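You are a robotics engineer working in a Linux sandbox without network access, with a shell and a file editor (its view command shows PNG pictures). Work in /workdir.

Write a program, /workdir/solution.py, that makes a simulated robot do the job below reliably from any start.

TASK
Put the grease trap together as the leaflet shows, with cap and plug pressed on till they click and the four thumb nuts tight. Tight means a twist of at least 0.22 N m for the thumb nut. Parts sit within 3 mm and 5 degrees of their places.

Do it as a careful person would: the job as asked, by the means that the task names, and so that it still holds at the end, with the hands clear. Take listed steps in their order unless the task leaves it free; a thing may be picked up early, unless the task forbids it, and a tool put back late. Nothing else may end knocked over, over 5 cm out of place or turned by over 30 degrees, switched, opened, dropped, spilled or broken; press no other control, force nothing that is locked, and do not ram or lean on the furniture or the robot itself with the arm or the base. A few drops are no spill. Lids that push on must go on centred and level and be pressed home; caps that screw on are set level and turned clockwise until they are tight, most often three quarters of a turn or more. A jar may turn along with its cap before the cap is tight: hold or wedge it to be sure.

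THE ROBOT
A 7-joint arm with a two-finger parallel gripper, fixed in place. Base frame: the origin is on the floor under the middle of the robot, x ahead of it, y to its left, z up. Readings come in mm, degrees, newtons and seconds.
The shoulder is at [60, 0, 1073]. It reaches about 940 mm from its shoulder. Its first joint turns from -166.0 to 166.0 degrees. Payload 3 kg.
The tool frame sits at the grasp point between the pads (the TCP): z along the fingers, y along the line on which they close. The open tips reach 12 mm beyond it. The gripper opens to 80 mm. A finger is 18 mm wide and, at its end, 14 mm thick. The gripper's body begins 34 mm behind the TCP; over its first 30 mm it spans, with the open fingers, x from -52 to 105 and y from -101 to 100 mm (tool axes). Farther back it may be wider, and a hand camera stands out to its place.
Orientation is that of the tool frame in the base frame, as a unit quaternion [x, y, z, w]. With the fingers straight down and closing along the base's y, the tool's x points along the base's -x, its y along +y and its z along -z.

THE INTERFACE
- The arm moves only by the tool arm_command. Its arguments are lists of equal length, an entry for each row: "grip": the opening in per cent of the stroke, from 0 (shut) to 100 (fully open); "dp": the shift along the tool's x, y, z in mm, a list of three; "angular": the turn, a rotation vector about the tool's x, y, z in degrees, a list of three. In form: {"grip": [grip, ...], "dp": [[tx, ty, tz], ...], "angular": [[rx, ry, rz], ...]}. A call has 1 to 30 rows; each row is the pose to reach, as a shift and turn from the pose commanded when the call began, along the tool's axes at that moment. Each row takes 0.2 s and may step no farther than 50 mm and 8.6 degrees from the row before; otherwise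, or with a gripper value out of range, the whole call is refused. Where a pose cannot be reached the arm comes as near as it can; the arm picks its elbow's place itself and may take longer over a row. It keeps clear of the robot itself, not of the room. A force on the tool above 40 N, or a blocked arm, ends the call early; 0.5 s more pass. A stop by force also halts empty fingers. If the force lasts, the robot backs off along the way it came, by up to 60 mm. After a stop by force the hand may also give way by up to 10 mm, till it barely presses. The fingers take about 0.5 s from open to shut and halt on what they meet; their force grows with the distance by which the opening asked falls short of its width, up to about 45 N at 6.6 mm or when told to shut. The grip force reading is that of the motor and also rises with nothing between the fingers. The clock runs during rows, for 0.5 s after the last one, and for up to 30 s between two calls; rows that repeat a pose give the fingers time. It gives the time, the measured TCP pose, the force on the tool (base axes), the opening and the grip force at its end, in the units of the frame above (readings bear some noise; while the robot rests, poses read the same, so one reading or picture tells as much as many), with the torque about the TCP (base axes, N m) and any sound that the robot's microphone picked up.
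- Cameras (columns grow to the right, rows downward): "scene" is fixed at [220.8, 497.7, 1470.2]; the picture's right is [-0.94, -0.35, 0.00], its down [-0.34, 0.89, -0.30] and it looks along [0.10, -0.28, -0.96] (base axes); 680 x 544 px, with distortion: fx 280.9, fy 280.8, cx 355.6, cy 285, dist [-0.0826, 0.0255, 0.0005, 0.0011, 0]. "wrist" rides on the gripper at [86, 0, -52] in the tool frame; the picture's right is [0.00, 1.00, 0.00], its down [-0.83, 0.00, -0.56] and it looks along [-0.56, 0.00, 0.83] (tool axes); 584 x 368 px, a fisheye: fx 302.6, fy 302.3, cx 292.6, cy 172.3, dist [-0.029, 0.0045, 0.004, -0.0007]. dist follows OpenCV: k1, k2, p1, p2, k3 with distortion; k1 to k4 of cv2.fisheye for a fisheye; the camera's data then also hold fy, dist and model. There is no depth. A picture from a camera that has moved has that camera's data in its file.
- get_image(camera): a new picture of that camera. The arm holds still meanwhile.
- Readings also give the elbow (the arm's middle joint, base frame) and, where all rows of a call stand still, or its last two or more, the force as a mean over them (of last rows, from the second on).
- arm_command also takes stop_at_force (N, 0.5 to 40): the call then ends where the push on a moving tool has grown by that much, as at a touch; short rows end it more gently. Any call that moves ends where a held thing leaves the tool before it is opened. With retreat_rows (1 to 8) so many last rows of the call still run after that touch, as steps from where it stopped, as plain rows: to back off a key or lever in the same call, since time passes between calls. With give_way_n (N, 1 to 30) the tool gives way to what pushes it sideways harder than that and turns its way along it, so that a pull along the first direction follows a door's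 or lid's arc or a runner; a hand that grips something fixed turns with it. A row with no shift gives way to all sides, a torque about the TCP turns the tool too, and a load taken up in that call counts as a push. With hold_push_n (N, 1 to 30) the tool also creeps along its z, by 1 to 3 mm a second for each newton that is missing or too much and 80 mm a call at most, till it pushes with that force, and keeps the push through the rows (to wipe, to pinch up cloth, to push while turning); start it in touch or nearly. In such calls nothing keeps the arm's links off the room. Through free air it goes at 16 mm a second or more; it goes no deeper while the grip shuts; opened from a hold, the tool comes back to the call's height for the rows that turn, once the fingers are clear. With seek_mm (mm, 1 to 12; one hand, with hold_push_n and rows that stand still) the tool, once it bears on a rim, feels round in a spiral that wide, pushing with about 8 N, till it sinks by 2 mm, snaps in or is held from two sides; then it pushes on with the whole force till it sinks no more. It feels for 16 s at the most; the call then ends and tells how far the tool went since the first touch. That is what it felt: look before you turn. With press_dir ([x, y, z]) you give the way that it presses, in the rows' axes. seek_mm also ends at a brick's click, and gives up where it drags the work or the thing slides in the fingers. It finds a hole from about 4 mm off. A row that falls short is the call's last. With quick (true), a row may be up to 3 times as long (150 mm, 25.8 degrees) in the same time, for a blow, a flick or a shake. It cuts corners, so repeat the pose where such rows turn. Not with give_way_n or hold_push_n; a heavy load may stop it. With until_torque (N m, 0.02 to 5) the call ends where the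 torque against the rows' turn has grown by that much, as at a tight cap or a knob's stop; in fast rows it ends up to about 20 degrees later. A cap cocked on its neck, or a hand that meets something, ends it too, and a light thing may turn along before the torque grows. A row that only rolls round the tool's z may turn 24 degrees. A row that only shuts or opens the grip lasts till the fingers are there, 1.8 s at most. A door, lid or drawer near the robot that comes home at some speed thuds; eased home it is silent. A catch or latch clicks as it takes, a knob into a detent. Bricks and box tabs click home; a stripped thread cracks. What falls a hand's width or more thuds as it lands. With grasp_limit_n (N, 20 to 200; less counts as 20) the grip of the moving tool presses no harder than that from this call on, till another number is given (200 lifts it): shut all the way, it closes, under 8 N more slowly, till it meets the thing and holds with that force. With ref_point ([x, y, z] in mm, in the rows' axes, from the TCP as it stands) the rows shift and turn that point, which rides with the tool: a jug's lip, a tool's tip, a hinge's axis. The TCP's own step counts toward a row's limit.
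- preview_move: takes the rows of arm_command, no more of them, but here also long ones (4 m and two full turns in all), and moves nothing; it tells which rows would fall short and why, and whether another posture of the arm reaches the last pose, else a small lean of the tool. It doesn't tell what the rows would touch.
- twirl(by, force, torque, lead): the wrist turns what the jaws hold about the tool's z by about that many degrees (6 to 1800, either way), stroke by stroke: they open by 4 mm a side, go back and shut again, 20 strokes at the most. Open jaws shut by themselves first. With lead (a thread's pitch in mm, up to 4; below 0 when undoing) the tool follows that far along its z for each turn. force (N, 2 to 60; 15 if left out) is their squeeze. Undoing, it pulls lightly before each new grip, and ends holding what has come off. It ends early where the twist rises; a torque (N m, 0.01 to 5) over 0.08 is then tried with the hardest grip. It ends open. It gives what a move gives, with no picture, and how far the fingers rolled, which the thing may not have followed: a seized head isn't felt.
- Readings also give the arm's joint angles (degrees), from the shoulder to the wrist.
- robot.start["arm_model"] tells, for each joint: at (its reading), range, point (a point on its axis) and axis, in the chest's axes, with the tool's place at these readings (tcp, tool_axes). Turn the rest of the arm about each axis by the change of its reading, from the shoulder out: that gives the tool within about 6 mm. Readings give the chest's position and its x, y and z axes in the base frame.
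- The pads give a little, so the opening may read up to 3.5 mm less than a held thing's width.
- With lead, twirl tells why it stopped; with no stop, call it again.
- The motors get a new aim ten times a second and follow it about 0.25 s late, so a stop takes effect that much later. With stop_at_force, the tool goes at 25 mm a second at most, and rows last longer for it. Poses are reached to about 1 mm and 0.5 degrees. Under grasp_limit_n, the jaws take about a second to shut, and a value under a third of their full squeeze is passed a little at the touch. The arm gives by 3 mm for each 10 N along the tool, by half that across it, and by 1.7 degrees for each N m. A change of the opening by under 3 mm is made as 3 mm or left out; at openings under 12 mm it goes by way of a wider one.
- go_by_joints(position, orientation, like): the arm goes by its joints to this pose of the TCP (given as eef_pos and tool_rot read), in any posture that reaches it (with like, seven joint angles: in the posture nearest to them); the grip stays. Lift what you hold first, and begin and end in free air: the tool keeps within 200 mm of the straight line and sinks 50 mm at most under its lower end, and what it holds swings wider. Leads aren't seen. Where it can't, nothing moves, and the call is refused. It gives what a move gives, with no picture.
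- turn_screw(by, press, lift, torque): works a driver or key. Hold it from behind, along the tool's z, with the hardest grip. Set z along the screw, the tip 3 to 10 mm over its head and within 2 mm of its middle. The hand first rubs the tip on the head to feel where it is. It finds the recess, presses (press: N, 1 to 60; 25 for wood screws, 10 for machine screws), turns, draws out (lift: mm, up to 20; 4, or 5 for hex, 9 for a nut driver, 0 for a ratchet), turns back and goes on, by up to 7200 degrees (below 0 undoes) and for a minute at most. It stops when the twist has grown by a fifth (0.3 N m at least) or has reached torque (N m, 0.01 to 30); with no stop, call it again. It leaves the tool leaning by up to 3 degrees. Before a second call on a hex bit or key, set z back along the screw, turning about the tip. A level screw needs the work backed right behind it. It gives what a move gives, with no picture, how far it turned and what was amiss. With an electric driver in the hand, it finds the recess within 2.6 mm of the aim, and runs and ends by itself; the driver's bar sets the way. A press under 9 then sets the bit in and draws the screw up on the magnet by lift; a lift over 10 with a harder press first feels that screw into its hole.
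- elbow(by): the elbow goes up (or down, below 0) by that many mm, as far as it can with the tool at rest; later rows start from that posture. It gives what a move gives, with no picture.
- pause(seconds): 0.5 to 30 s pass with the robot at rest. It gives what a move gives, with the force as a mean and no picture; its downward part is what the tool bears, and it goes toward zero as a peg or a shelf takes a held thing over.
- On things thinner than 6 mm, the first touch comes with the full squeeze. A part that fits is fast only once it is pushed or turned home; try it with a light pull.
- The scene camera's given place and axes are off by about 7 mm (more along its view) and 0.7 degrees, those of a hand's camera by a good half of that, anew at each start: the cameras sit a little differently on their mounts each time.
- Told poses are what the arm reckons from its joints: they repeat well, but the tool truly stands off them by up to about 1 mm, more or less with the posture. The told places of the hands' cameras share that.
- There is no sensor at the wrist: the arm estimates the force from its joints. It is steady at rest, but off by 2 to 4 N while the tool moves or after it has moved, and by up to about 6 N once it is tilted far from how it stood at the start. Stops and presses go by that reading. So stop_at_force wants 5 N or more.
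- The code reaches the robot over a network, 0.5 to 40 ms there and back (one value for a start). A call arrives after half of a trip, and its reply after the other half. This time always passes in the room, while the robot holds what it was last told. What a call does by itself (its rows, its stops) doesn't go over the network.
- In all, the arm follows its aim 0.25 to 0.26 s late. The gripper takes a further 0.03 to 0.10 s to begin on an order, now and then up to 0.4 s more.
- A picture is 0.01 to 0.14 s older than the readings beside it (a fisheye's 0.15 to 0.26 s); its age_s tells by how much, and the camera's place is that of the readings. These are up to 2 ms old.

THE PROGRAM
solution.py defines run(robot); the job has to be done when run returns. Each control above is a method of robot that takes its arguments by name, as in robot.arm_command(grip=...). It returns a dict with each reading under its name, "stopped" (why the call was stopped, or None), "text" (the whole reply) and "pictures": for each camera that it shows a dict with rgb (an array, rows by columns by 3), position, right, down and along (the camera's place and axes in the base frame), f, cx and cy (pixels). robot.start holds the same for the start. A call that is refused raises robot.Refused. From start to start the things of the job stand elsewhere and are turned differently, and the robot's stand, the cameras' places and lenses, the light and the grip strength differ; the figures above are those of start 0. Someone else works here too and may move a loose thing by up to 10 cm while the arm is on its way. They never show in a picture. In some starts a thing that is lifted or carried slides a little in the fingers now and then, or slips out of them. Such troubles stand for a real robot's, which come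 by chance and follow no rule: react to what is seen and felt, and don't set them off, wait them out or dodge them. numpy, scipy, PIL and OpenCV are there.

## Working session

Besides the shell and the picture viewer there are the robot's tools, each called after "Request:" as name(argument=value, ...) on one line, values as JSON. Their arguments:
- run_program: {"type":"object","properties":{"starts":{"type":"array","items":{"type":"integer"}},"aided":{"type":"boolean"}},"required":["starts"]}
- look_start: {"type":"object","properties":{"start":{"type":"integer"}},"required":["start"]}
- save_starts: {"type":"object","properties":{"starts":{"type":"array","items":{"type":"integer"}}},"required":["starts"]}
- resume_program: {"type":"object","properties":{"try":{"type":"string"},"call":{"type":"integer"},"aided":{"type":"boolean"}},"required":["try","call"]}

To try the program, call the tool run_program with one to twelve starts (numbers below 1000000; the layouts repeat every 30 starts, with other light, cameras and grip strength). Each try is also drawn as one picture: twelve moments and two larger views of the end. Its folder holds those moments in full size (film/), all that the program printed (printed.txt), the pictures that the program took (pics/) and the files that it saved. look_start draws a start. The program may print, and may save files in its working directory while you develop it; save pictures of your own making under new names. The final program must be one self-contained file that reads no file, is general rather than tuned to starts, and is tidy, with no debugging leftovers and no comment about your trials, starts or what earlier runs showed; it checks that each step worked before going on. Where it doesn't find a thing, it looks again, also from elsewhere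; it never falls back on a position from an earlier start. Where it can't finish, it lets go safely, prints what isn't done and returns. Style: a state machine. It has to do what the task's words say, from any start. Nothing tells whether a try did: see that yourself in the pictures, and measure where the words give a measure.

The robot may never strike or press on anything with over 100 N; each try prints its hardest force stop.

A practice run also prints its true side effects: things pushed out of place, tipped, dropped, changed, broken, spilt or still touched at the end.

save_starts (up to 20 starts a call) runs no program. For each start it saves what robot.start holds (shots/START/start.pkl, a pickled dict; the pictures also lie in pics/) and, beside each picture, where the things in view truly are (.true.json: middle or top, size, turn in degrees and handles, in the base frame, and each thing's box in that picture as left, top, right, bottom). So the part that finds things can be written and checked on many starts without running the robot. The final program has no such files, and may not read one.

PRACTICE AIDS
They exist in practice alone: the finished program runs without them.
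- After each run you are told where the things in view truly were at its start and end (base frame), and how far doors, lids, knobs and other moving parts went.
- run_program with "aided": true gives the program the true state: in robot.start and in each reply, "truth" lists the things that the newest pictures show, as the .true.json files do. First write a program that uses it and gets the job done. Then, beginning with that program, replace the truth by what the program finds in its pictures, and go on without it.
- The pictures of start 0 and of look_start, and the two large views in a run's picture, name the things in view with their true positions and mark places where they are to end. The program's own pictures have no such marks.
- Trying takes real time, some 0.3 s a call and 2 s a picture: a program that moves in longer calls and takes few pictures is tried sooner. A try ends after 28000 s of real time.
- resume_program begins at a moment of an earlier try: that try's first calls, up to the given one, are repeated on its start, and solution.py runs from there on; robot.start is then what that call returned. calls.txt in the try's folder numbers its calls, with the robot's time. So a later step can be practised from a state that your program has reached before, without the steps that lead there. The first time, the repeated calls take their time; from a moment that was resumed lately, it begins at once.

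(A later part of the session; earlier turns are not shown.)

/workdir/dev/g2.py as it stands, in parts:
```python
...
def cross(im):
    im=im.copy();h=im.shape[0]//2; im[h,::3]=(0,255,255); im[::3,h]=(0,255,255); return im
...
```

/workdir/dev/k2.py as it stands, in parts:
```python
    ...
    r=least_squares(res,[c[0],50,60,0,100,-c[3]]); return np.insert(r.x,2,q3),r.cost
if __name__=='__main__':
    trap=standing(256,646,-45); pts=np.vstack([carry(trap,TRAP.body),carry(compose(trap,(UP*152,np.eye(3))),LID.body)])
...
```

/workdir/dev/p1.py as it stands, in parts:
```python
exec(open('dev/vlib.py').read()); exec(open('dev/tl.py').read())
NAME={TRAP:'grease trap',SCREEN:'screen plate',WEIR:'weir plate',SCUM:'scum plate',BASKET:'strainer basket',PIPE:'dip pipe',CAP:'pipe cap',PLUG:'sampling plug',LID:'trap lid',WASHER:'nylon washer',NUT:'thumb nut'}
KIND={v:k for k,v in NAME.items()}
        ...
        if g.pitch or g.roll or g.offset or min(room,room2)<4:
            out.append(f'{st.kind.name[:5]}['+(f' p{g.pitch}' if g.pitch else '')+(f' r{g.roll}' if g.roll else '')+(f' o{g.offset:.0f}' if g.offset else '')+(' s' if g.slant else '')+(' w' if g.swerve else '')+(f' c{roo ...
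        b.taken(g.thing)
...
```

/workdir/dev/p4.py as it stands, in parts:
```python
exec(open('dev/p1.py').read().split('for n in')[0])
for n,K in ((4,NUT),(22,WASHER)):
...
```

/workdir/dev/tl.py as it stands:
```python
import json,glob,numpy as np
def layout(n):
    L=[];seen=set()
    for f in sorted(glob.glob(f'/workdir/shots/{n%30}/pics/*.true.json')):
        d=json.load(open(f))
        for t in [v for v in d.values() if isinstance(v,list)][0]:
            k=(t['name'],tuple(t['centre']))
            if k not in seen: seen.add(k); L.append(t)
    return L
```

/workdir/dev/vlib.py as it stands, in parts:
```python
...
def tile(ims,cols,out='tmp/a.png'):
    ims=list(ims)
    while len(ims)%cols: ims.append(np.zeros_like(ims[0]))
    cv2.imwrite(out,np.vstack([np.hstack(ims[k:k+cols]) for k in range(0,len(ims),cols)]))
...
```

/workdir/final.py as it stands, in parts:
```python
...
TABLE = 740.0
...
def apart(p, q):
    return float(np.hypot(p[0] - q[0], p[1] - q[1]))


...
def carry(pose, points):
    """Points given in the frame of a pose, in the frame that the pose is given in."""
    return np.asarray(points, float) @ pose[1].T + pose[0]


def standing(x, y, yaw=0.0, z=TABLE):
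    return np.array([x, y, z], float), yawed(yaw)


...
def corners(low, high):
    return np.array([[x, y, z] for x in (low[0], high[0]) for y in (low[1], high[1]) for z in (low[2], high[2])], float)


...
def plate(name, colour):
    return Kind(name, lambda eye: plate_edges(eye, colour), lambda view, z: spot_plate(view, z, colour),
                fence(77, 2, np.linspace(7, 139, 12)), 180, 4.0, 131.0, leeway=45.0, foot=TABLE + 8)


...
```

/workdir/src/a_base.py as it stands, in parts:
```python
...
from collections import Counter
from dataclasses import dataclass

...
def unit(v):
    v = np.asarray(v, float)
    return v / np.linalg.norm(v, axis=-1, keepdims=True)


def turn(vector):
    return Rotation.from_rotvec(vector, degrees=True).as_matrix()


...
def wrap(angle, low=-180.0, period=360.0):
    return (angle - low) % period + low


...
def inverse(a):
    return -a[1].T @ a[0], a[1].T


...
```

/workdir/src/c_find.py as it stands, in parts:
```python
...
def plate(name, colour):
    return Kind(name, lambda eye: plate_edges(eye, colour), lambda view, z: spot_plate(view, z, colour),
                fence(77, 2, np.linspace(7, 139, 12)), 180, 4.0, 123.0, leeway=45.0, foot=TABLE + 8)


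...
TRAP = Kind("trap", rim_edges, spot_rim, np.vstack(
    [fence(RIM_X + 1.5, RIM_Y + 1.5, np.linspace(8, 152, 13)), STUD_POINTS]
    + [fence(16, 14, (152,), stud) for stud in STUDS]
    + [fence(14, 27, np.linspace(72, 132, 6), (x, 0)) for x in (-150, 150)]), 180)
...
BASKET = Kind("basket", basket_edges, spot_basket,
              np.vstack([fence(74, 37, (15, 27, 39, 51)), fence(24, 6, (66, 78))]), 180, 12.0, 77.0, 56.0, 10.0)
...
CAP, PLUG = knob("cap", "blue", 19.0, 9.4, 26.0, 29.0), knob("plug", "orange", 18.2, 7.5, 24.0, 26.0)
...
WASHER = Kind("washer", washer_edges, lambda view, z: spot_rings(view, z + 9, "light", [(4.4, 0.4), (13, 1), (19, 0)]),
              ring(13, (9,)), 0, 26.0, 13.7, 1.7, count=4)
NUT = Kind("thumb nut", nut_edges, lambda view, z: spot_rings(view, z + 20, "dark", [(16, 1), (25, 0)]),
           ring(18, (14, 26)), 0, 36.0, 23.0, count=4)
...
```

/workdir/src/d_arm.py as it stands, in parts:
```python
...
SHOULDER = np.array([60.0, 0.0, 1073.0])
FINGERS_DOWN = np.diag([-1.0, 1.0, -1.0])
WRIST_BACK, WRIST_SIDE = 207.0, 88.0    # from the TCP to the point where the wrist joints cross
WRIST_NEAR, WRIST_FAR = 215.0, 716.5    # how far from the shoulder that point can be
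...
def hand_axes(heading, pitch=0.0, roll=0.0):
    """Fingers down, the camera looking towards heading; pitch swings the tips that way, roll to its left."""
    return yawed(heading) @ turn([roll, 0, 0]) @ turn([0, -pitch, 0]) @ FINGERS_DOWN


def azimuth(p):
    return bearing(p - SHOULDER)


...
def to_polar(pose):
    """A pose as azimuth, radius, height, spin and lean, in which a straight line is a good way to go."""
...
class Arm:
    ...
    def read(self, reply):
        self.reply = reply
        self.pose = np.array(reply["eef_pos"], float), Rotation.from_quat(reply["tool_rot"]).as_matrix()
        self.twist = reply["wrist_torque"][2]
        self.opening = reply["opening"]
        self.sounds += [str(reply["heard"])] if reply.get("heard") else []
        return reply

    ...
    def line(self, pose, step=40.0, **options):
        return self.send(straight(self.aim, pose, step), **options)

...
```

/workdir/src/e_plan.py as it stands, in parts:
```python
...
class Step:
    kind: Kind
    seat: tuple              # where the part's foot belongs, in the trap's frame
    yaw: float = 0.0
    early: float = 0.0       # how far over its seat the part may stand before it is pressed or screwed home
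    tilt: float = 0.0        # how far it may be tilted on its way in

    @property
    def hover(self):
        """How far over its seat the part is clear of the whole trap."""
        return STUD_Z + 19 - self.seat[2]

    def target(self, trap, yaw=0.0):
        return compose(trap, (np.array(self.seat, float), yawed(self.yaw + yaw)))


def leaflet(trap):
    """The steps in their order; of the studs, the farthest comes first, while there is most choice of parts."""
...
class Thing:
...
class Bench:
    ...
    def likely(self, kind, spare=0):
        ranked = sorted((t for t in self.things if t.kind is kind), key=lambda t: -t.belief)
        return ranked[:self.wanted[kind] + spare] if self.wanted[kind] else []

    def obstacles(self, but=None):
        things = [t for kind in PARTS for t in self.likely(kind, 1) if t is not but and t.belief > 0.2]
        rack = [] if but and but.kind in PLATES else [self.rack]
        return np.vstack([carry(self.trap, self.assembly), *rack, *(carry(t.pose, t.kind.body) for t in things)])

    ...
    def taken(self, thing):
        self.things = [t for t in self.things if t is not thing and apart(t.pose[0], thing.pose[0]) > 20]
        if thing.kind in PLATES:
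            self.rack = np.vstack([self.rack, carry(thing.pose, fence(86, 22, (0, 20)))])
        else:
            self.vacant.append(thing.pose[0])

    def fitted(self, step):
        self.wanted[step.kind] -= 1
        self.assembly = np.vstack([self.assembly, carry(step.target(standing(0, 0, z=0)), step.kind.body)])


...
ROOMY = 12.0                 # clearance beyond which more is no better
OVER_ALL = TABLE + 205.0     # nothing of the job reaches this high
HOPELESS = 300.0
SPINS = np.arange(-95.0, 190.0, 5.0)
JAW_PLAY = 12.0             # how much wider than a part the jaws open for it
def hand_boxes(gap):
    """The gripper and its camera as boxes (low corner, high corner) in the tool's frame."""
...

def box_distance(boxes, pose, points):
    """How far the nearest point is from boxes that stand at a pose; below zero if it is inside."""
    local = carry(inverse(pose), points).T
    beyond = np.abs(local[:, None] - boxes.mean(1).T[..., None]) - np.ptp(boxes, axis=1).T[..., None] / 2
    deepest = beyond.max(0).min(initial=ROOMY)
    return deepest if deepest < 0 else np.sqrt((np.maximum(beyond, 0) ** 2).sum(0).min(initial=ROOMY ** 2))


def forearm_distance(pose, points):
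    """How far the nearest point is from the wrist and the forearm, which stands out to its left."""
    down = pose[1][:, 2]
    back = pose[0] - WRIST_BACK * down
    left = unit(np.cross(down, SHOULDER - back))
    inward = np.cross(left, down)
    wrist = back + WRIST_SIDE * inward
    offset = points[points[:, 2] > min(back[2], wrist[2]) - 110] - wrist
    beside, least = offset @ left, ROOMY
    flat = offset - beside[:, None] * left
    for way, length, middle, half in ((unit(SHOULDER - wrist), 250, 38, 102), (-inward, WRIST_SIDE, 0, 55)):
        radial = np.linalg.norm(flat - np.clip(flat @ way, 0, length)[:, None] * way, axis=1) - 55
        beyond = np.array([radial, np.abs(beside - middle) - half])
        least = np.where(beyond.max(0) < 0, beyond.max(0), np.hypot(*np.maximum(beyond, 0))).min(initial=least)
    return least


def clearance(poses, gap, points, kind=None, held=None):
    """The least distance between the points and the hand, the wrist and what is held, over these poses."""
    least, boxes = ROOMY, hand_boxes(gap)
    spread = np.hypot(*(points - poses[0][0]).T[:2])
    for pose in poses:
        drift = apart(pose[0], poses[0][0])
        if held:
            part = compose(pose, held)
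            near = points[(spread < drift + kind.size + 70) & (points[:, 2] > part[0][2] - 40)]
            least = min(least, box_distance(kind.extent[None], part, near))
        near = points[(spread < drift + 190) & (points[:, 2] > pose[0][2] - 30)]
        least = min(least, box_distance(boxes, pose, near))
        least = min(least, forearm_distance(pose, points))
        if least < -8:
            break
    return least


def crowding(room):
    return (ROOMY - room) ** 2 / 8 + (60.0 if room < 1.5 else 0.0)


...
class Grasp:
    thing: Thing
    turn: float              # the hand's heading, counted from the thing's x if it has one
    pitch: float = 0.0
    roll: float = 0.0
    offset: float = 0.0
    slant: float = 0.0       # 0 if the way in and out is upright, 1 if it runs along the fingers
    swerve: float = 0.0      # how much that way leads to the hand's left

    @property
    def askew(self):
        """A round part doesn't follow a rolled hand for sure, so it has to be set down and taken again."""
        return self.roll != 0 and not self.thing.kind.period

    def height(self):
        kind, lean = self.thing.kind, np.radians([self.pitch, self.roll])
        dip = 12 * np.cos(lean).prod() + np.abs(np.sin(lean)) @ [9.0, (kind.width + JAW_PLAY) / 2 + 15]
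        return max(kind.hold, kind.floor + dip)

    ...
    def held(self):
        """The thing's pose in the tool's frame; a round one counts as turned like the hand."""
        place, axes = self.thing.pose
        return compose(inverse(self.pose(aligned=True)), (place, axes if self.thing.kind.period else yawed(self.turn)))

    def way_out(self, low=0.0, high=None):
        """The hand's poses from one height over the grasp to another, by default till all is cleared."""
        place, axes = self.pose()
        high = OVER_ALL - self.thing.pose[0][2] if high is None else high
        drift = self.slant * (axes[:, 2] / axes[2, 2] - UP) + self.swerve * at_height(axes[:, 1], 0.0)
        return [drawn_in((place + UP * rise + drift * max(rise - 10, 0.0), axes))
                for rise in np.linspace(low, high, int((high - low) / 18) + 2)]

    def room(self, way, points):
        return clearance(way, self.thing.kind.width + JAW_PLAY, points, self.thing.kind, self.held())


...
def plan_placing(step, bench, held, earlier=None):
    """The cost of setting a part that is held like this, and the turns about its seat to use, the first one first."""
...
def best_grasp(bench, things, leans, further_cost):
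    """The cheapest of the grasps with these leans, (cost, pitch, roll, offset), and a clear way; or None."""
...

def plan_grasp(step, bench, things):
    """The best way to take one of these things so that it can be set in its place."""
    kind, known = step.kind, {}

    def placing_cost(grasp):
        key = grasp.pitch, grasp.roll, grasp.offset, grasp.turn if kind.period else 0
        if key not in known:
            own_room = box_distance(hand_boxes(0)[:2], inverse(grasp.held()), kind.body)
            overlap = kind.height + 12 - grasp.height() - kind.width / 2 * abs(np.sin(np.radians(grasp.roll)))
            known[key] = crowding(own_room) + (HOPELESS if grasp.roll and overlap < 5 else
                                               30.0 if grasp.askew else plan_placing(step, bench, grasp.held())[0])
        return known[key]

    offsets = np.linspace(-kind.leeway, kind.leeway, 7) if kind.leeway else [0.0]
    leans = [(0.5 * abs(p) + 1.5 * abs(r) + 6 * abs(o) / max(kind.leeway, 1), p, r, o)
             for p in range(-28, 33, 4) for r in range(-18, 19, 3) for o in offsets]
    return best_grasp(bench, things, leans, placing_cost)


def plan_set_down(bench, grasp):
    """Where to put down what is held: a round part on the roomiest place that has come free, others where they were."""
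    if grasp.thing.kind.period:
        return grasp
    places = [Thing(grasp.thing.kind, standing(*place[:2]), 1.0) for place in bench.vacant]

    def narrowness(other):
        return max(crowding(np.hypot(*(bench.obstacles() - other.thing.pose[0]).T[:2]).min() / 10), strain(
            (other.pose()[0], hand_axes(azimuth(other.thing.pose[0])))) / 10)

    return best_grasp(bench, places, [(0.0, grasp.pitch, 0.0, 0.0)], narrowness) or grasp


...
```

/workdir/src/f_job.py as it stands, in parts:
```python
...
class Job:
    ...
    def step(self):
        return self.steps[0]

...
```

```bash
cd /workdir && python - <<'E'
s=open('src/e_plan.py').read()
s=s.replace('''    offset = points[points[:, 2] > min(back[2], wrist[2]) - 110] - wrist
''','''    span = np.linalg.norm(SHOULDER - wrist)
    rise = np.degrees(np.arccos(min((FOREARM ** 2 + span ** 2 - UPPER_ARM ** 2) / (2 * FOREARM * span), 1.0))) + 9
    offset = points[points[:, 2] > min(back[2], wrist[2]) - 110] - wrist
''').replace("((unit(SHOULDER - wrist), 250, 38, 102), (-inward","((turn(left * rise) @ unit(SHOULDER - wrist), 250, 38, 100), (-inward")
old=s[s.index("    @property\n    def askew"):s.index("    def height(self):")]
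s=s.replace(old,"")
s=s.replace('''    swerve: float = 0.0      # how much that way leads to the hand's left
''','''    swerve: float = 0.0      # how much that way leads to the hand's left
    aside: bool = False      # the thing has to be set down and taken again before it can be fitted
''')
a=s.index("def plan_grasp("); b=s.index("def plan_set_down")
s=s[:a]+'''def plan_grasp(step, bench, things):
    """The best way to take one of these things so that it can be set in its place, if need be by way of the bench."""
    kind, known = step.kind, {}

    def placing_cost(grasp):
        key = grasp.pitch, grasp.roll, grasp.offset, grasp.turn if kind.period else 0
        if key not in known:
            own_room = box_distance(hand_boxes(0)[:2], inverse(grasp.held()), kind.body)
            overlap = kind.height + 12 - grasp.height() - kind.width / 2 * abs(np.sin(np.radians(grasp.roll)))
            askew = grasp.roll and not kind.period
            cost = HOPELESS if askew else plan_placing(step, bench, grasp.held())[0]
            aside = not kind.period and cost > DETOUR
            known[key] = crowding(own_room) + (HOPELESS if grasp.roll and overlap < 5 else DETOUR if aside else cost), aside
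        return known[key]

    offsets = np.linspace(-kind.leeway, kind.leeway, 7) if kind.leeway else [0.0]
    leans = [(0.5 * abs(p) + 1.5 * abs(r) + 6 * abs(o) / max(kind.leeway, 1), p, r, o)
             for p in range(-28, 37, 4) for r in range(-18, 19, 3) for o in offsets]
    best = best_grasp(bench, things, leans, lambda grasp: placing_cost(grasp)[0])
    return best and replace(best, aside=placing_cost(best)[1])


'''+s[b:]
s=s.replace("HOPELESS = 300.0\n","HOPELESS, DETOUR = 300.0, 40.0    # costs: of what can't be done, and of setting a part down on the way\n")
open('src/e_plan.py','w').write(s)
s=open('src/d_arm.py').read()
s=s.replace("WRIST_BACK, WRIST_SIDE =","UPPER_ARM, FOREARM = 326.6, 392.8\nWRIST_BACK, WRIST_SIDE =")
open('src/d_arm.py','w').write(s)
s=open('src/a_base.py').read()
s=s.replace("import dataclass","import dataclass, replace")
open('src/a_base.py','w').write(s)
s=open('src/c_find.py').read()
s=s.replace("180, 4.0, 123.0, leeway","180, 4.0, 131.0, leeway")
open('src/c_find.py','w').write(s)
s=open('dev/p1.py').read().replace("g.askew","g.aside").replace("+(' s' if g.slant","+f' h{wrap(to_polar(g.pose())[3]):.0f}'*(abs(g.pitch)>16)+(' s' if g.slant")
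open('dev/p1.py','w').write(s)
E
python - <<'E'
import os; os.chdir('/workdir')
exec(open('/workdir/dev/vlib.py').read())
pose=np.array([613.,661,786]),hand_axes(azimuth(np.array([613.,661,0])),24)
down=pose[1][:,2]; back=pose[0]-207*down; left=unit(np.cross(down,SHOULDER-back)); inward=np.cross(left,down); w=back+88*inward
print(left,inward,w,turn(left*15)@unit(SHOULDER-w),unit(SHOULDER-w))
E
(python dev/p1.py $(seq 0 14) > tmp/p1a.txt &  python dev/p1.py $(seq 15 29) > tmp/p1c.txt; wait); cat tmp/p1a.txt tmp/p1c.txt | sed 's/scum \[ p-4\] //; s/baske\[ p-4\] //; s/[a-z]*\[ p[0-9]* s\( run280\)*\]//g'| cut -c1-260
```

```text
[-0.77  0.64  0.  ] [-0.59 -0.7  -0.41] [507.39 534.76 939.31] [-0.58 -0.69  0.44] [-0.63 -0.75  0.19]
0 10s plug[ p4] washe[ p8] washe[ p4] thumb[ p8 run140] thumb[ p16 run280]
1 24s scree[ r-3 o-45 c7] lid[ p12] washe[ p12]  thumb[ p12 run110]  
2 26s scree[ r-3 o-15 c6] lid[ p28 o-4 h-39] washe[ p-20 h30 s] washe[ p8]   thumb[ p20 h10 s run80] thumb[ p12 run140]
3 3s plug[ p4] washe[ p4] washe[ p20 h0 c8]
4 13s scree[ o-15 c8] lid[ p4]   washe[ p16 s c6] thumb[ p16 run110] thumb[ p8 s run225] thumb[ p36 r12 h-64 c-12 C5 run190] aside[495. 370. 740.]
5 3s scree[ p-16 r-3 o30 c7] weir [ o-15 c7] scum [ p-12 o15]  
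6 5s washe[ p8] washe[ p12 s c7]  
7 3s scree[ r-3 c6]   
8 2s 
9 5s washe[ p8]  thumb[ p8 run280]
10 15s scree[ p16 r6 o-45 c5 C4] weir [ p4 o-45 c8] scum [ p-20 o15 h138 C7]  washe[ p8] washe[ p12 s c4] thumb[ p12 run130] thumb[ p8 run130] 
11 2s scree[ r-3 c7]  
12 3s scree[ p-8 r-15 o45 c2] weir [ o-30 c7] scum [ p-16 r-6] baske[ p-4]
13 5s cap[ p-4] lid[ p-4 r-6]  
14 4s  
15 21s scree[ p4 o-45 c7] scum [ p-8] washe[ p12] washe[ p8]  thumb[ p16 run110] thumb[ p8 run130]
16 4s scree[ p-4 r-6 o15 c5] cap[ p4]   
17 3s washe[ p4]  
18 6s scree[ p-4 r-12 o45 c4] scum [ r-3 o30] lid[ p4] washe[ p4]    thumb[ p8 s c8 run280]
19 8s baske[ p-8 o10 c7] lid[ p-20 h137] plug[ p28 h30] washe[ p4]  thumb[ p4 s run170]
20 14s scree[ r-9 o-15 c5] scum [ o30] lid[ p16] washe[ p12] washe[ p8] washe[ p8 s c7] thumb[ p16 run120] thumb[ p8 s run140]
21 2s 
22 4s washe[ p4]  washe[ p32 h50 s c1] 
23 8s plug[ p8 s c3] washe[ p-8 s] washe[ p28 h90 s c6] thumb[ p-4 s run280]  thumb[ p8 s c8 run280]
24 2s cap[ p4]  
25 15s scree[ p8 o-45 c7] scum [ p-8] plug[ p8] washe[ p12] washe[ p4] thumb[ p16 s run110]
26 4s  washe[ p36 h60 s c8] 
27 9s scree[ o-30 c6] lid[ p20 h47] washe[ p4]   thumb[ p8 s run160]
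28 14s scree[ p-4 r-9 o15 c6] lid[ r-15] washe[ p8]  thumb[ p8 run120] 
29 5s thumb[ p8 s c8 run280]
```

```bash
cd /workdir && cat > dev/p5.py <<'E'
exec(open('dev/vlib.py').read()); exec(open('dev/tl.py').read())
src=open('dev/p1.py').read().split('\n'); exec('\n'.join(src[1:3]))
def bench(n,upto):
    b=Bench()
    for t in layout(n):
        k=KIND[t['name']]; p=standing(*t['centre'][:2],t['yaw']+(90 if k is BASKET else 0),k.foot)
        if k is TRAP: b.trap=p
        else: b.things.append(Thing(k,p,1.5))
    S=leaflet(b.trap)
    for st in S[:upto]: b.taken(b.likely(st.kind)[0]); b.fitted(st)
    return b,S
if __name__=='__main__':
  ims=[]
  for n,kind in ((4,NUT),(22,WASHER),(23,WASHER),(26,WASHER),(23,PLUG),(19,PLUG)):
    for upto in (0,7):
        b,S=bench(n,upto); st=[s for s in S if s.kind is kind][-1]
        L=b.likely(kind); gs=[]
        for t in L:
            if apart(t.pose[0],SHOULDER)<700: continue
            g=plan_grasp(st,b,[t]); pts=b.obstacles(t)
            print(n,upto,kind.name,t.pose[0][:2],'r %.0f'%apart(t.pose[0],SHOULDER),'in trap',carry(inverse(b.trap),t.pose[0])[:2].round(0),g and (g.pitch,g.roll,round(to_polar(g.pose())[3]),g.aside,'room %.0f'%g.room(g.way_out(),pts),'fore %.0f'%forearm_distance(g.pose(),pts)))
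            gs.append(g)
    im=np.full((500,520,3),255,np.uint8); P=lambda p:(int(260-(p[1]-560)*.6),int(480-(p[0]+100)*.6))
    for p in b.obstacles(): cv2.circle(im,P(p),1,(int(255-(p[2]-740)*1.4),)*3,-1) if p[2]>800 else cv2.circle(im,P(p),1,(0,160,0),-1)
    for g in gs:
        if g: p,R=g.pose(); back=p-207*R[:,2]; cv2.line(im,P(p),P(back),(0,0,255),2); cv2.line(im,P(back),P(SHOULDER),(255,0,0),1); cv2.line(im,P(p-34*R[:,2]+103*R[:,1]),P(p-34*R[:,2]-103*R[:,1]),(0,0,255),1)
    cv2.putText(im,str(n),(5,20),0,.7,(0,0,0)); ims.append(im)
  tile(ims,3)
E
python dev/p5.py
```

```text
4 0 thumb nut [209. 848.] r 861 in trap [-245.   43.] (36, 12, -64, True, 'room -9', 'fore -4')
4 7 thumb nut [209. 848.] r 861 in trap [-245.   43.] (36, 12, -64, True, 'room -12', 'fore -12')
22 0 washer [670. 588.] r 847 in trap [179. 189.] (20, 0, 20, np.False_, 'room -18', 'fore -18')
22 7 washer [670. 588.] r 847 in trap [179. 189.] (32, 0, 50, np.False_, 'room 1', 'fore 5')
23 0 washer [727. 254.] r 714 in trap [194. 150.] (-12, 0, 30, np.False_, 'room 8', 'fore 8')
23 7 washer [727. 254.] r 714 in trap [194. 150.] (-8, 0, -60, np.False_, 'room 10', 'fore 11')
26 0 washer [635. 593.] r 826 in trap [141. 228.] (16, 0, 50, np.False_, 'room -7', 'fore -7')
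26 7 washer [635. 593.] r 826 in trap [141. 228.] (36, 0, 60, np.False_, 'room 8', 'fore 8')
19 0 plug [613. 661.] r 862 in trap [242. 263.] (24, 0, 10, np.False_, 'room -18', 'fore -18')
19 7 plug [613. 661.] r 862 in trap [242. 263.] (28, 0, 30, np.False_, 'room 8', 'fore 8')
```

View /workdir/tmp/a.png

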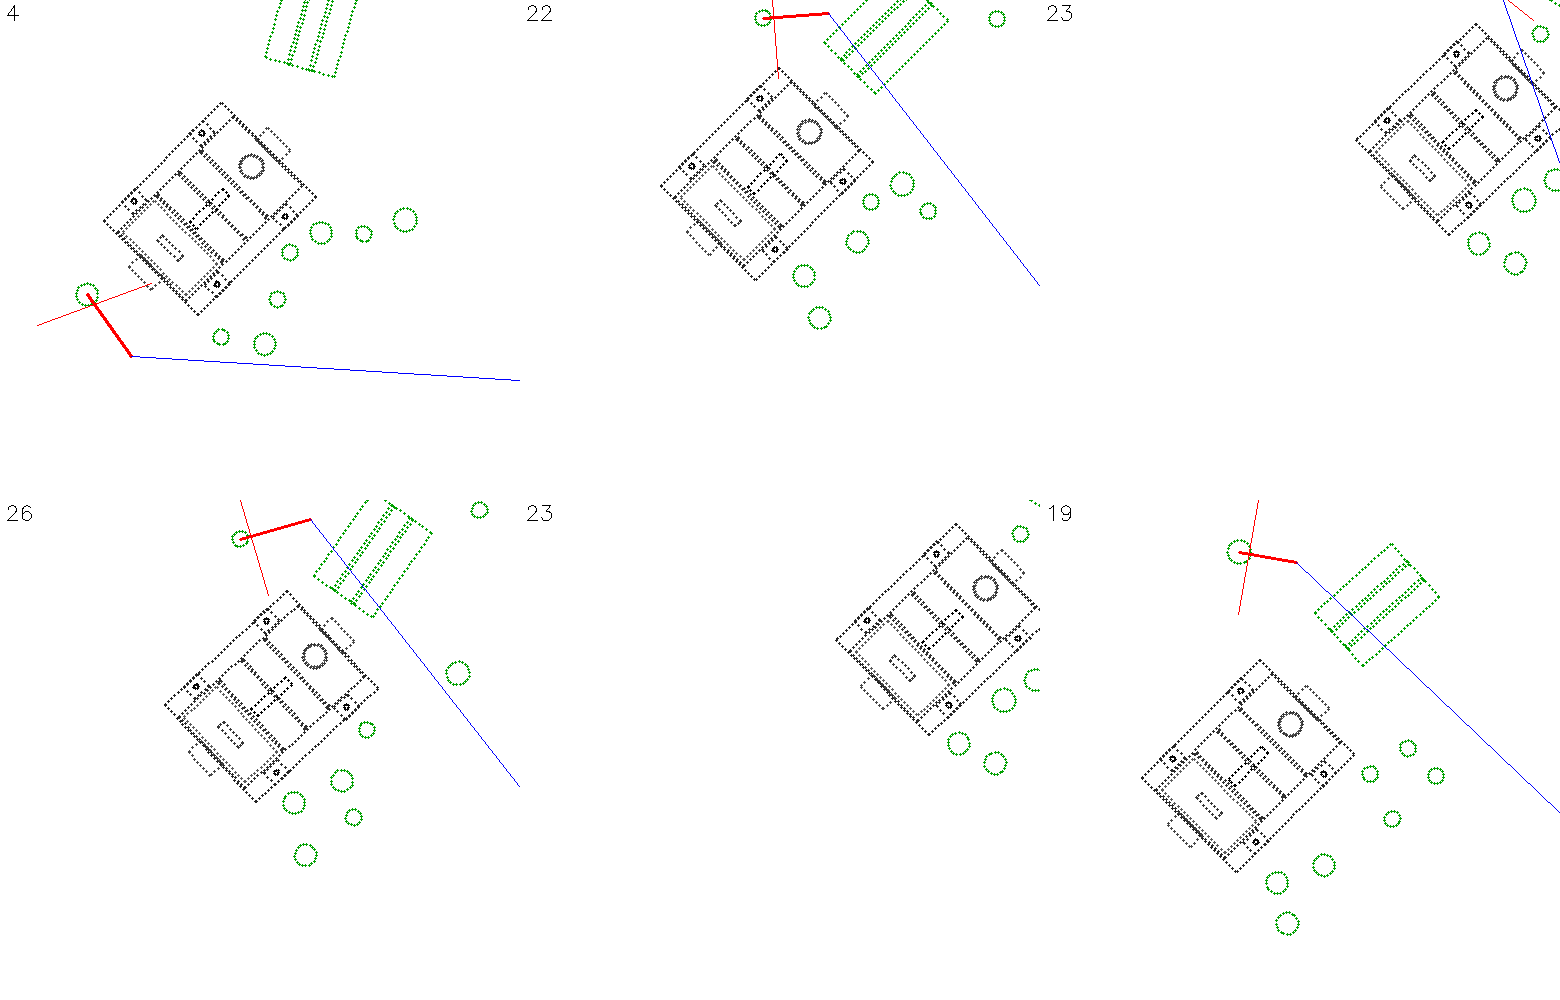

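```bash
cd /workdir && python - <<'E'
s=open('src/e_plan.py').read()
a=s.index("def forearm_distance"); b=s.index("def clearance(")
s=s[:a]+'''def forearm_distance(pose, points):
    """How far the nearest point is from the wrist and the forearm, which stands out to its left."""
    down = pose[1][:, 2]
    back = pose[0] - WRIST_BACK * down
    left = unit(np.cross(down, SHOULDER - back))
    inward = np.cross(left, down)
    wrist = back + WRIST_SIDE * inward
    span = np.linalg.norm(SHOULDER - wrist)
    rise = np.degrees(np.arccos(min((FOREARM ** 2 + span ** 2 - UPPER_ARM ** 2) / (2 * FOREARM * span), 1.0))) + 10
    forearm = turn(left * rise) @ unit(SHOULDER - wrist)
    offset = points[points[:, 2] > min(back[2], wrist[2]) - 110] - wrist
    beside, least = offset @ left, ROOMY
    flat = offset - beside[:, None] * left
    for way, length, right_end, left_end in ((forearm, 200, 20, 138), (-inward, WRIST_SIDE, -56, 56)):
        radial = np.linalg.norm(flat - np.clip(flat @ way, 0, length)[:, None] * way, axis=1) - 54
        beyond = np.array([radial, np.maximum(right_end - beside, beside - left_end)])
        least = np.where(beyond.max(0) < 0, beyond.max(0), np.hypot(*np.maximum(beyond, 0))).min(initial=least)
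    tube = offset - np.clip(offset @ forearm, 120, 380)[:, None] * forearm
    return min(least, np.linalg.norm(tube, axis=1).min(initial=1e3) - 60)


'''+s[b:]
s=s.replace('''    least, boxes = ROOMY, hand_boxes(gap)
''','''    boxes = hand_boxes(gap)
    least = min(ROOMY, carry(poses[0], BODY_CORNERS)[:, 2].min() - TABLE)
''')
s=s.replace('''def box_distance(''','''BODY_CORNERS = np.vstack([corners(*box) for box in hand_boxes(0)[:2]])


def box_distance(''')
s=s.replace("range(-28, 37, 4)","range(-44, 29, 4)")
open('src/e_plan.py','w').write(s)
E
python dev/p5.py | grep " 7 "; (python dev/p1.py 2 4 10 19 > tmp/p1a.txt &  python dev/p1.py 22 23 26 12 > tmp/p1c.txt; wait); cat tmp/p1a.txt tmp/p1c.txt | sed 's/scum \[ p-4\] //; s/baske\[ p-4\] //; s/[a-z]*\[ p[0-9]* s\( run280\)*\]//g'| cut -c1-260
```

```text
4 7 thumb nut [209. 848.] r 861 in trap [-245.   43.] (-44, -12, 115, True, 'room -6', 'fore -5')
22 7 washer [670. 588.] r 847 in trap [179. 189.] (28, 0, 40, np.False_, 'room -9', 'fore -9')
23 7 washer [727. 254.] r 714 in trap [194. 150.] (-8, 0, -60, np.False_, 'room 10', 'fore 12')
26 7 washer [635. 593.] r 826 in trap [141. 228.] (24, 0, 60, np.False_, 'room 4', 'fore 4')
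19 7 plug [613. 661.] r 862 in trap [242. 263.] (28, 0, 30, np.False_, 'room 9', 'fore 9')
2 29s scree[ r-3 o-15 c6] lid[ p24 o-12 h-39] washe[ p-20 h30 s] washe[ p8]   thumb[ p20 h10 s run80] thumb[ p12 run140]
4 14s scree[ o-15 c8] lid[ p4]   washe[ p16 s c6] thumb[ p16 run110] thumb[ p8 s run225] thumb[ p-44 r-12 h115 s c-6 run150] aside[495. 370. 740.]
10 15s scree[ p16 r6 o-45 c5 C4] weir [ p4 o-45 c8] scum [ p-20 o15 h138 C7]  washe[ p8] washe[ p12 s c4] thumb[ p12 run130] thumb[ p8 run130] 
19 9s baske[ p-8 o10 c7] lid[ p-20 h137] plug[ p28 h30] washe[ p4]  thumb[ p4 s run170]
22 5s washe[ p4]  washe[ p28 h40 c-9] 
23 9s plug[ p8 s c3] washe[ p-8 s] washe[ p24 h90 s c4] thumb[ p-4 s run280]  thumb[ p8 s c8 run280]
26 4s  washe[ p24 h60 w c4] 
12 3s scree[ p-8 r-15 o45 c2] weir [ o-30 c7] scum [ p-16 r-6] baske[ p-4]
```

```bash
cd /workdir && wc -l src/*.py dev/dlog.py && cat src/a_base.py src/d_arm.py
```

```text
   71 src/a_base.py
  239 src/b_view.py
  284 src/c_find.py
  157 src/d_arm.py
  401 src/e_plan.py
  402 src/f_job.py
   58 dev/dlog.py
 1612 total
"""Puts the grease trap together: plates, basket, dip pipe, cap, lid, plug, washers, thumb nuts.

Lengths are in mm and angles in degrees. A pose is a pair (position, axes) in the base frame.
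"""
from collections import Counter
from dataclasses import dataclass, replace

import cv2
import numpy as np
from scipy.spatial.transform import Rotation

TABLE = 740.0
UP = np.array([0.0, 0.0, 1.0])

# ---------------------------------------------------------------- geometry


def unit(v):
    v = np.asarray(v, float)
    return v / np.linalg.norm(v, axis=-1, keepdims=True)


def turn(vector):
    return Rotation.from_rotvec(vector, degrees=True).as_matrix()


def rotvec(axes):
    return Rotation.from_matrix(axes).as_rotvec(degrees=True)


def yawed(angle):
    c, s = np.cos(np.radians(angle)), np.sin(np.radians(angle))
    return np.array([[c, -s, 0.0], [s, c, 0.0], [0.0, 0.0, 1.0]])


def bearing(v):
    return float(np.degrees(np.arctan2(v[1], v[0])))


def wrap(angle, low=-180.0, period=360.0):
    return (angle - low) % period + low


def at_height(p, z):
    return np.array([p[0], p[1], z], float)


def apart(p, q):
    return float(np.hypot(p[0] - q[0], p[1] - q[1]))


def compose(a, b):
    return a[0] + a[1] @ b[0], a[1] @ b[1]


def inverse(a):
    return -a[1].T @ a[0], a[1].T


def carry(pose, points):
    """Points given in the frame of a pose, in the frame that the pose is given in."""
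    return np.asarray(points, float) @ pose[1].T + pose[0]


def standing(x, y, yaw=0.0, z=TABLE):
    return np.array([x, y, z], float), yawed(yaw)


def shifted(pose, by):
    return pose[0] + by, pose[1]


# ---------------------------------------------------------------- the arm

SHOULDER = np.array([60.0, 0.0, 1073.0])
FINGERS_DOWN = np.diag([-1.0, 1.0, -1.0])
UPPER_ARM, FOREARM = 326.6, 392.8
WRIST_BACK, WRIST_SIDE = 207.0, 88.0    # from the TCP to the point where the wrist joints cross
WRIST_NEAR, WRIST_FAR = 215.0, 716.5    # how far from the shoulder that point can be
SPIN_RANGE = (-113.0, 203.0)            # the hand's heading, counted from straight outwards
STROKE = 80.0


def hand_axes(heading, pitch=0.0, roll=0.0):
    """Fingers down, the camera looking towards heading; pitch swings the tips that way, roll to its left."""
    return yawed(heading) @ turn([roll, 0, 0]) @ turn([0, -pitch, 0]) @ FINGERS_DOWN


def azimuth(p):
    return bearing(p - SHOULDER)


def wrist_distance(pose):
    back = pose[0] - WRIST_BACK * pose[1][:, 2] - SHOULDER
    along = back @ pose[1][:, 2]
    return float(np.hypot(along, np.sqrt(max(back @ back - along ** 2, 0.0)) - WRIST_SIDE))


def to_polar(pose):
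    """A pose as azimuth, radius, height, spin and lean, in which a straight line is a good way to go."""
    angle = azimuth(pose[0])
    axes = yawed(-angle) @ pose[1] @ FINGERS_DOWN
    hinge = np.cross(UP, axes[:, 2])
    size = np.linalg.norm(hinge)
    lean = hinge * np.degrees(np.arctan2(size, axes[2, 2])) / max(size, 1e-9)
    spin = wrap(bearing((turn(-lean) @ axes)[:, 0]), -135.0)
    return np.array([angle, apart(pose[0], SHOULDER), pose[0][2], spin, lean[0], lean[1]])


def from_polar(c):
    p = at_height(SHOULDER, c[2]) + yawed(c[0])[:, 0] * c[1]
    return p, yawed(c[0]) @ turn([c[4], c[5], 0.0]) @ yawed(c[3]) @ FINGERS_DOWN


def in_reach(pose):
    return WRIST_NEAR <= wrist_distance(pose) <= WRIST_FAR and SPIN_RANGE[0] <= to_polar(pose)[3] <= SPIN_RANGE[1]


def drawn_in(pose, limit=WRIST_FAR):
    """The pose, brought just as much nearer to the robot as the arm's length asks for."""
    for _ in range(6):
        excess = wrist_distance(pose) - limit
        if excess <= 0:
            break
        pose = shifted(pose, -yawed(azimuth(pose[0]))[:, 0] * (excess + 0.05))
    return pose


def in_steps(way, step, step_angle):
    """Poses along way(0..1), easing in and out, no farther apart than the steps."""
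    for count in range(1, 400):
        share = np.arange(count + 1) / count
        if count > 3:
            share = 0.4 * share + 0.3 * (1 - np.cos(np.pi * share))
        poses = [way(s) for s in share]
        if all(np.linalg.norm(b[0] - a[0]) <= step and np.trace(a[1].T @ b[1]) >= 1 + 2 * np.cos(np.radians(step_angle))
               for a, b in zip(poses, poses[1:])):
            break
    return poses[1:]


def straight(a, b, step=40.0, step_angle=8.0):
    swing = rotvec(a[1].T @ b[1])
    return in_steps(lambda s: (a[0] + (b[0] - a[0]) * s, a[1] @ turn(swing * s)), step, step_angle)


def round_the_robot(a, b, step=45.0):
    first, last = to_polar(a), to_polar(b)
    return in_steps(lambda s: drawn_in(from_polar(first + (last - first) * s)) if 0 < s < 1 else (b if s else a), step, 8.2)


class Slipped(Exception):
    """What the jaws held has left them."""


class Arm:
    """Sends poses in the base frame as rows, and keeps track of the pose that is commanded."""

    def __init__(self, robot):
        self.robot = robot
        self.sounds = []
        self.gap = STROKE
        self.least_opening = 0.0     # shut jaws that read less have lost what they held
        self.read(robot.start)
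        self.aim = self.pose

    def read(self, reply):
        self.reply = reply
        self.pose = np.array(reply["eef_pos"], float), Rotation.from_quat(reply["tool_rot"]).as_matrix()
        self.twist = reply["wrist_torque"][2]
        self.opening = reply["opening"]
        self.sounds += [str(reply["heard"])] if reply.get("heard") else []
        return reply

    def send(self, poses, **options):
        """Goes through the poses; tells why it didn't get to the last one, or None."""
        for first in range(0, len(poses), 30):
            rows = poses[first:first + 30]
            origin, axes = self.aim
            reply = self.read(self.robot.arm_command(
                grip=[100.0 * self.gap / STROKE] * len(rows),
                dp=[(axes.T @ (p - origin)).tolist() for p, _ in rows],
                angular=[rotvec(axes.T @ r).tolist() for _, r in rows], **options))
            stopped = reply["stopped"] or ("out of reach" if "out of reach" in reply["text"] else None)
            self.aim = self.pose if stopped or "hold_push_n" in options else rows[-1]
            if self.least_opening and not self.gap and (self.opening < self.least_opening or "left the tool" in str(stopped)):
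                raise Slipped
            if stopped:
                return stopped
        return None

    def straighten(self):
        """Brings the elbow back over the line from the shoulder to the hand, if it has wandered off to a side."""
        joints = self.reply["joint angles"]
        if abs(joints[2]) > 20:
            angle, _, _, spin, _, _ = to_polar(self.aim)
            like = [angle, joints[1] * np.cos(np.radians(joints[2])), 0.0, joints[3], 0.0, joints[5], -spin]
            try:
                self.read(self.robot.go_by_joints(position=self.aim[0].tolist(), like=like,
                                                  orientation=Rotation.from_matrix(self.aim[1]).as_quat().tolist()))
            except self.robot.Refused:
                pass

    def line(self, pose, step=40.0, **options):
        return self.send(straight(self.aim, pose, step), **options)

    def along(self, poses, step, **options):
        """Goes through the poses in rows no longer than the step."""
        rows = []
        for a, b in zip([self.aim] + poses, poses):
            swing = rotvec(a[1].T @ b[1])
            count = int(max(np.linalg.norm(b[0] - a[0]) / step, np.linalg.norm(swing) / 8.0)) + 1
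            rows += [(a[0] + (b[0] - a[0]) * k / count, a[1] @ turn(swing * k / count)) for k in range(1, count + 1)]
        return self.send(rows + rows[-1:], **options)

    def grip(self, gap):
        self.gap = gap
        self.send([self.aim])

    def travel(self, pose, height, step=45.0):
        """Up to the height, round the robot, and down to the pose."""
        lift = drawn_in(shifted(self.aim, UP * max(height - self.aim[0][2], 0.0)))
        above = drawn_in(shifted(pose, UP * max(height - pose[0][2], 0.0)))
        poses = []
        for a, b, way in ((self.aim, lift, straight), (lift, above, round_the_robot), (above, pose, straight)):
            if np.linalg.norm(a[0] - b[0]) > 0.2 or not np.allclose(a[1], b[1], atol=2e-3):
                poses += way(a, b, step)
        return self.send(poses + [pose] * 2)
```

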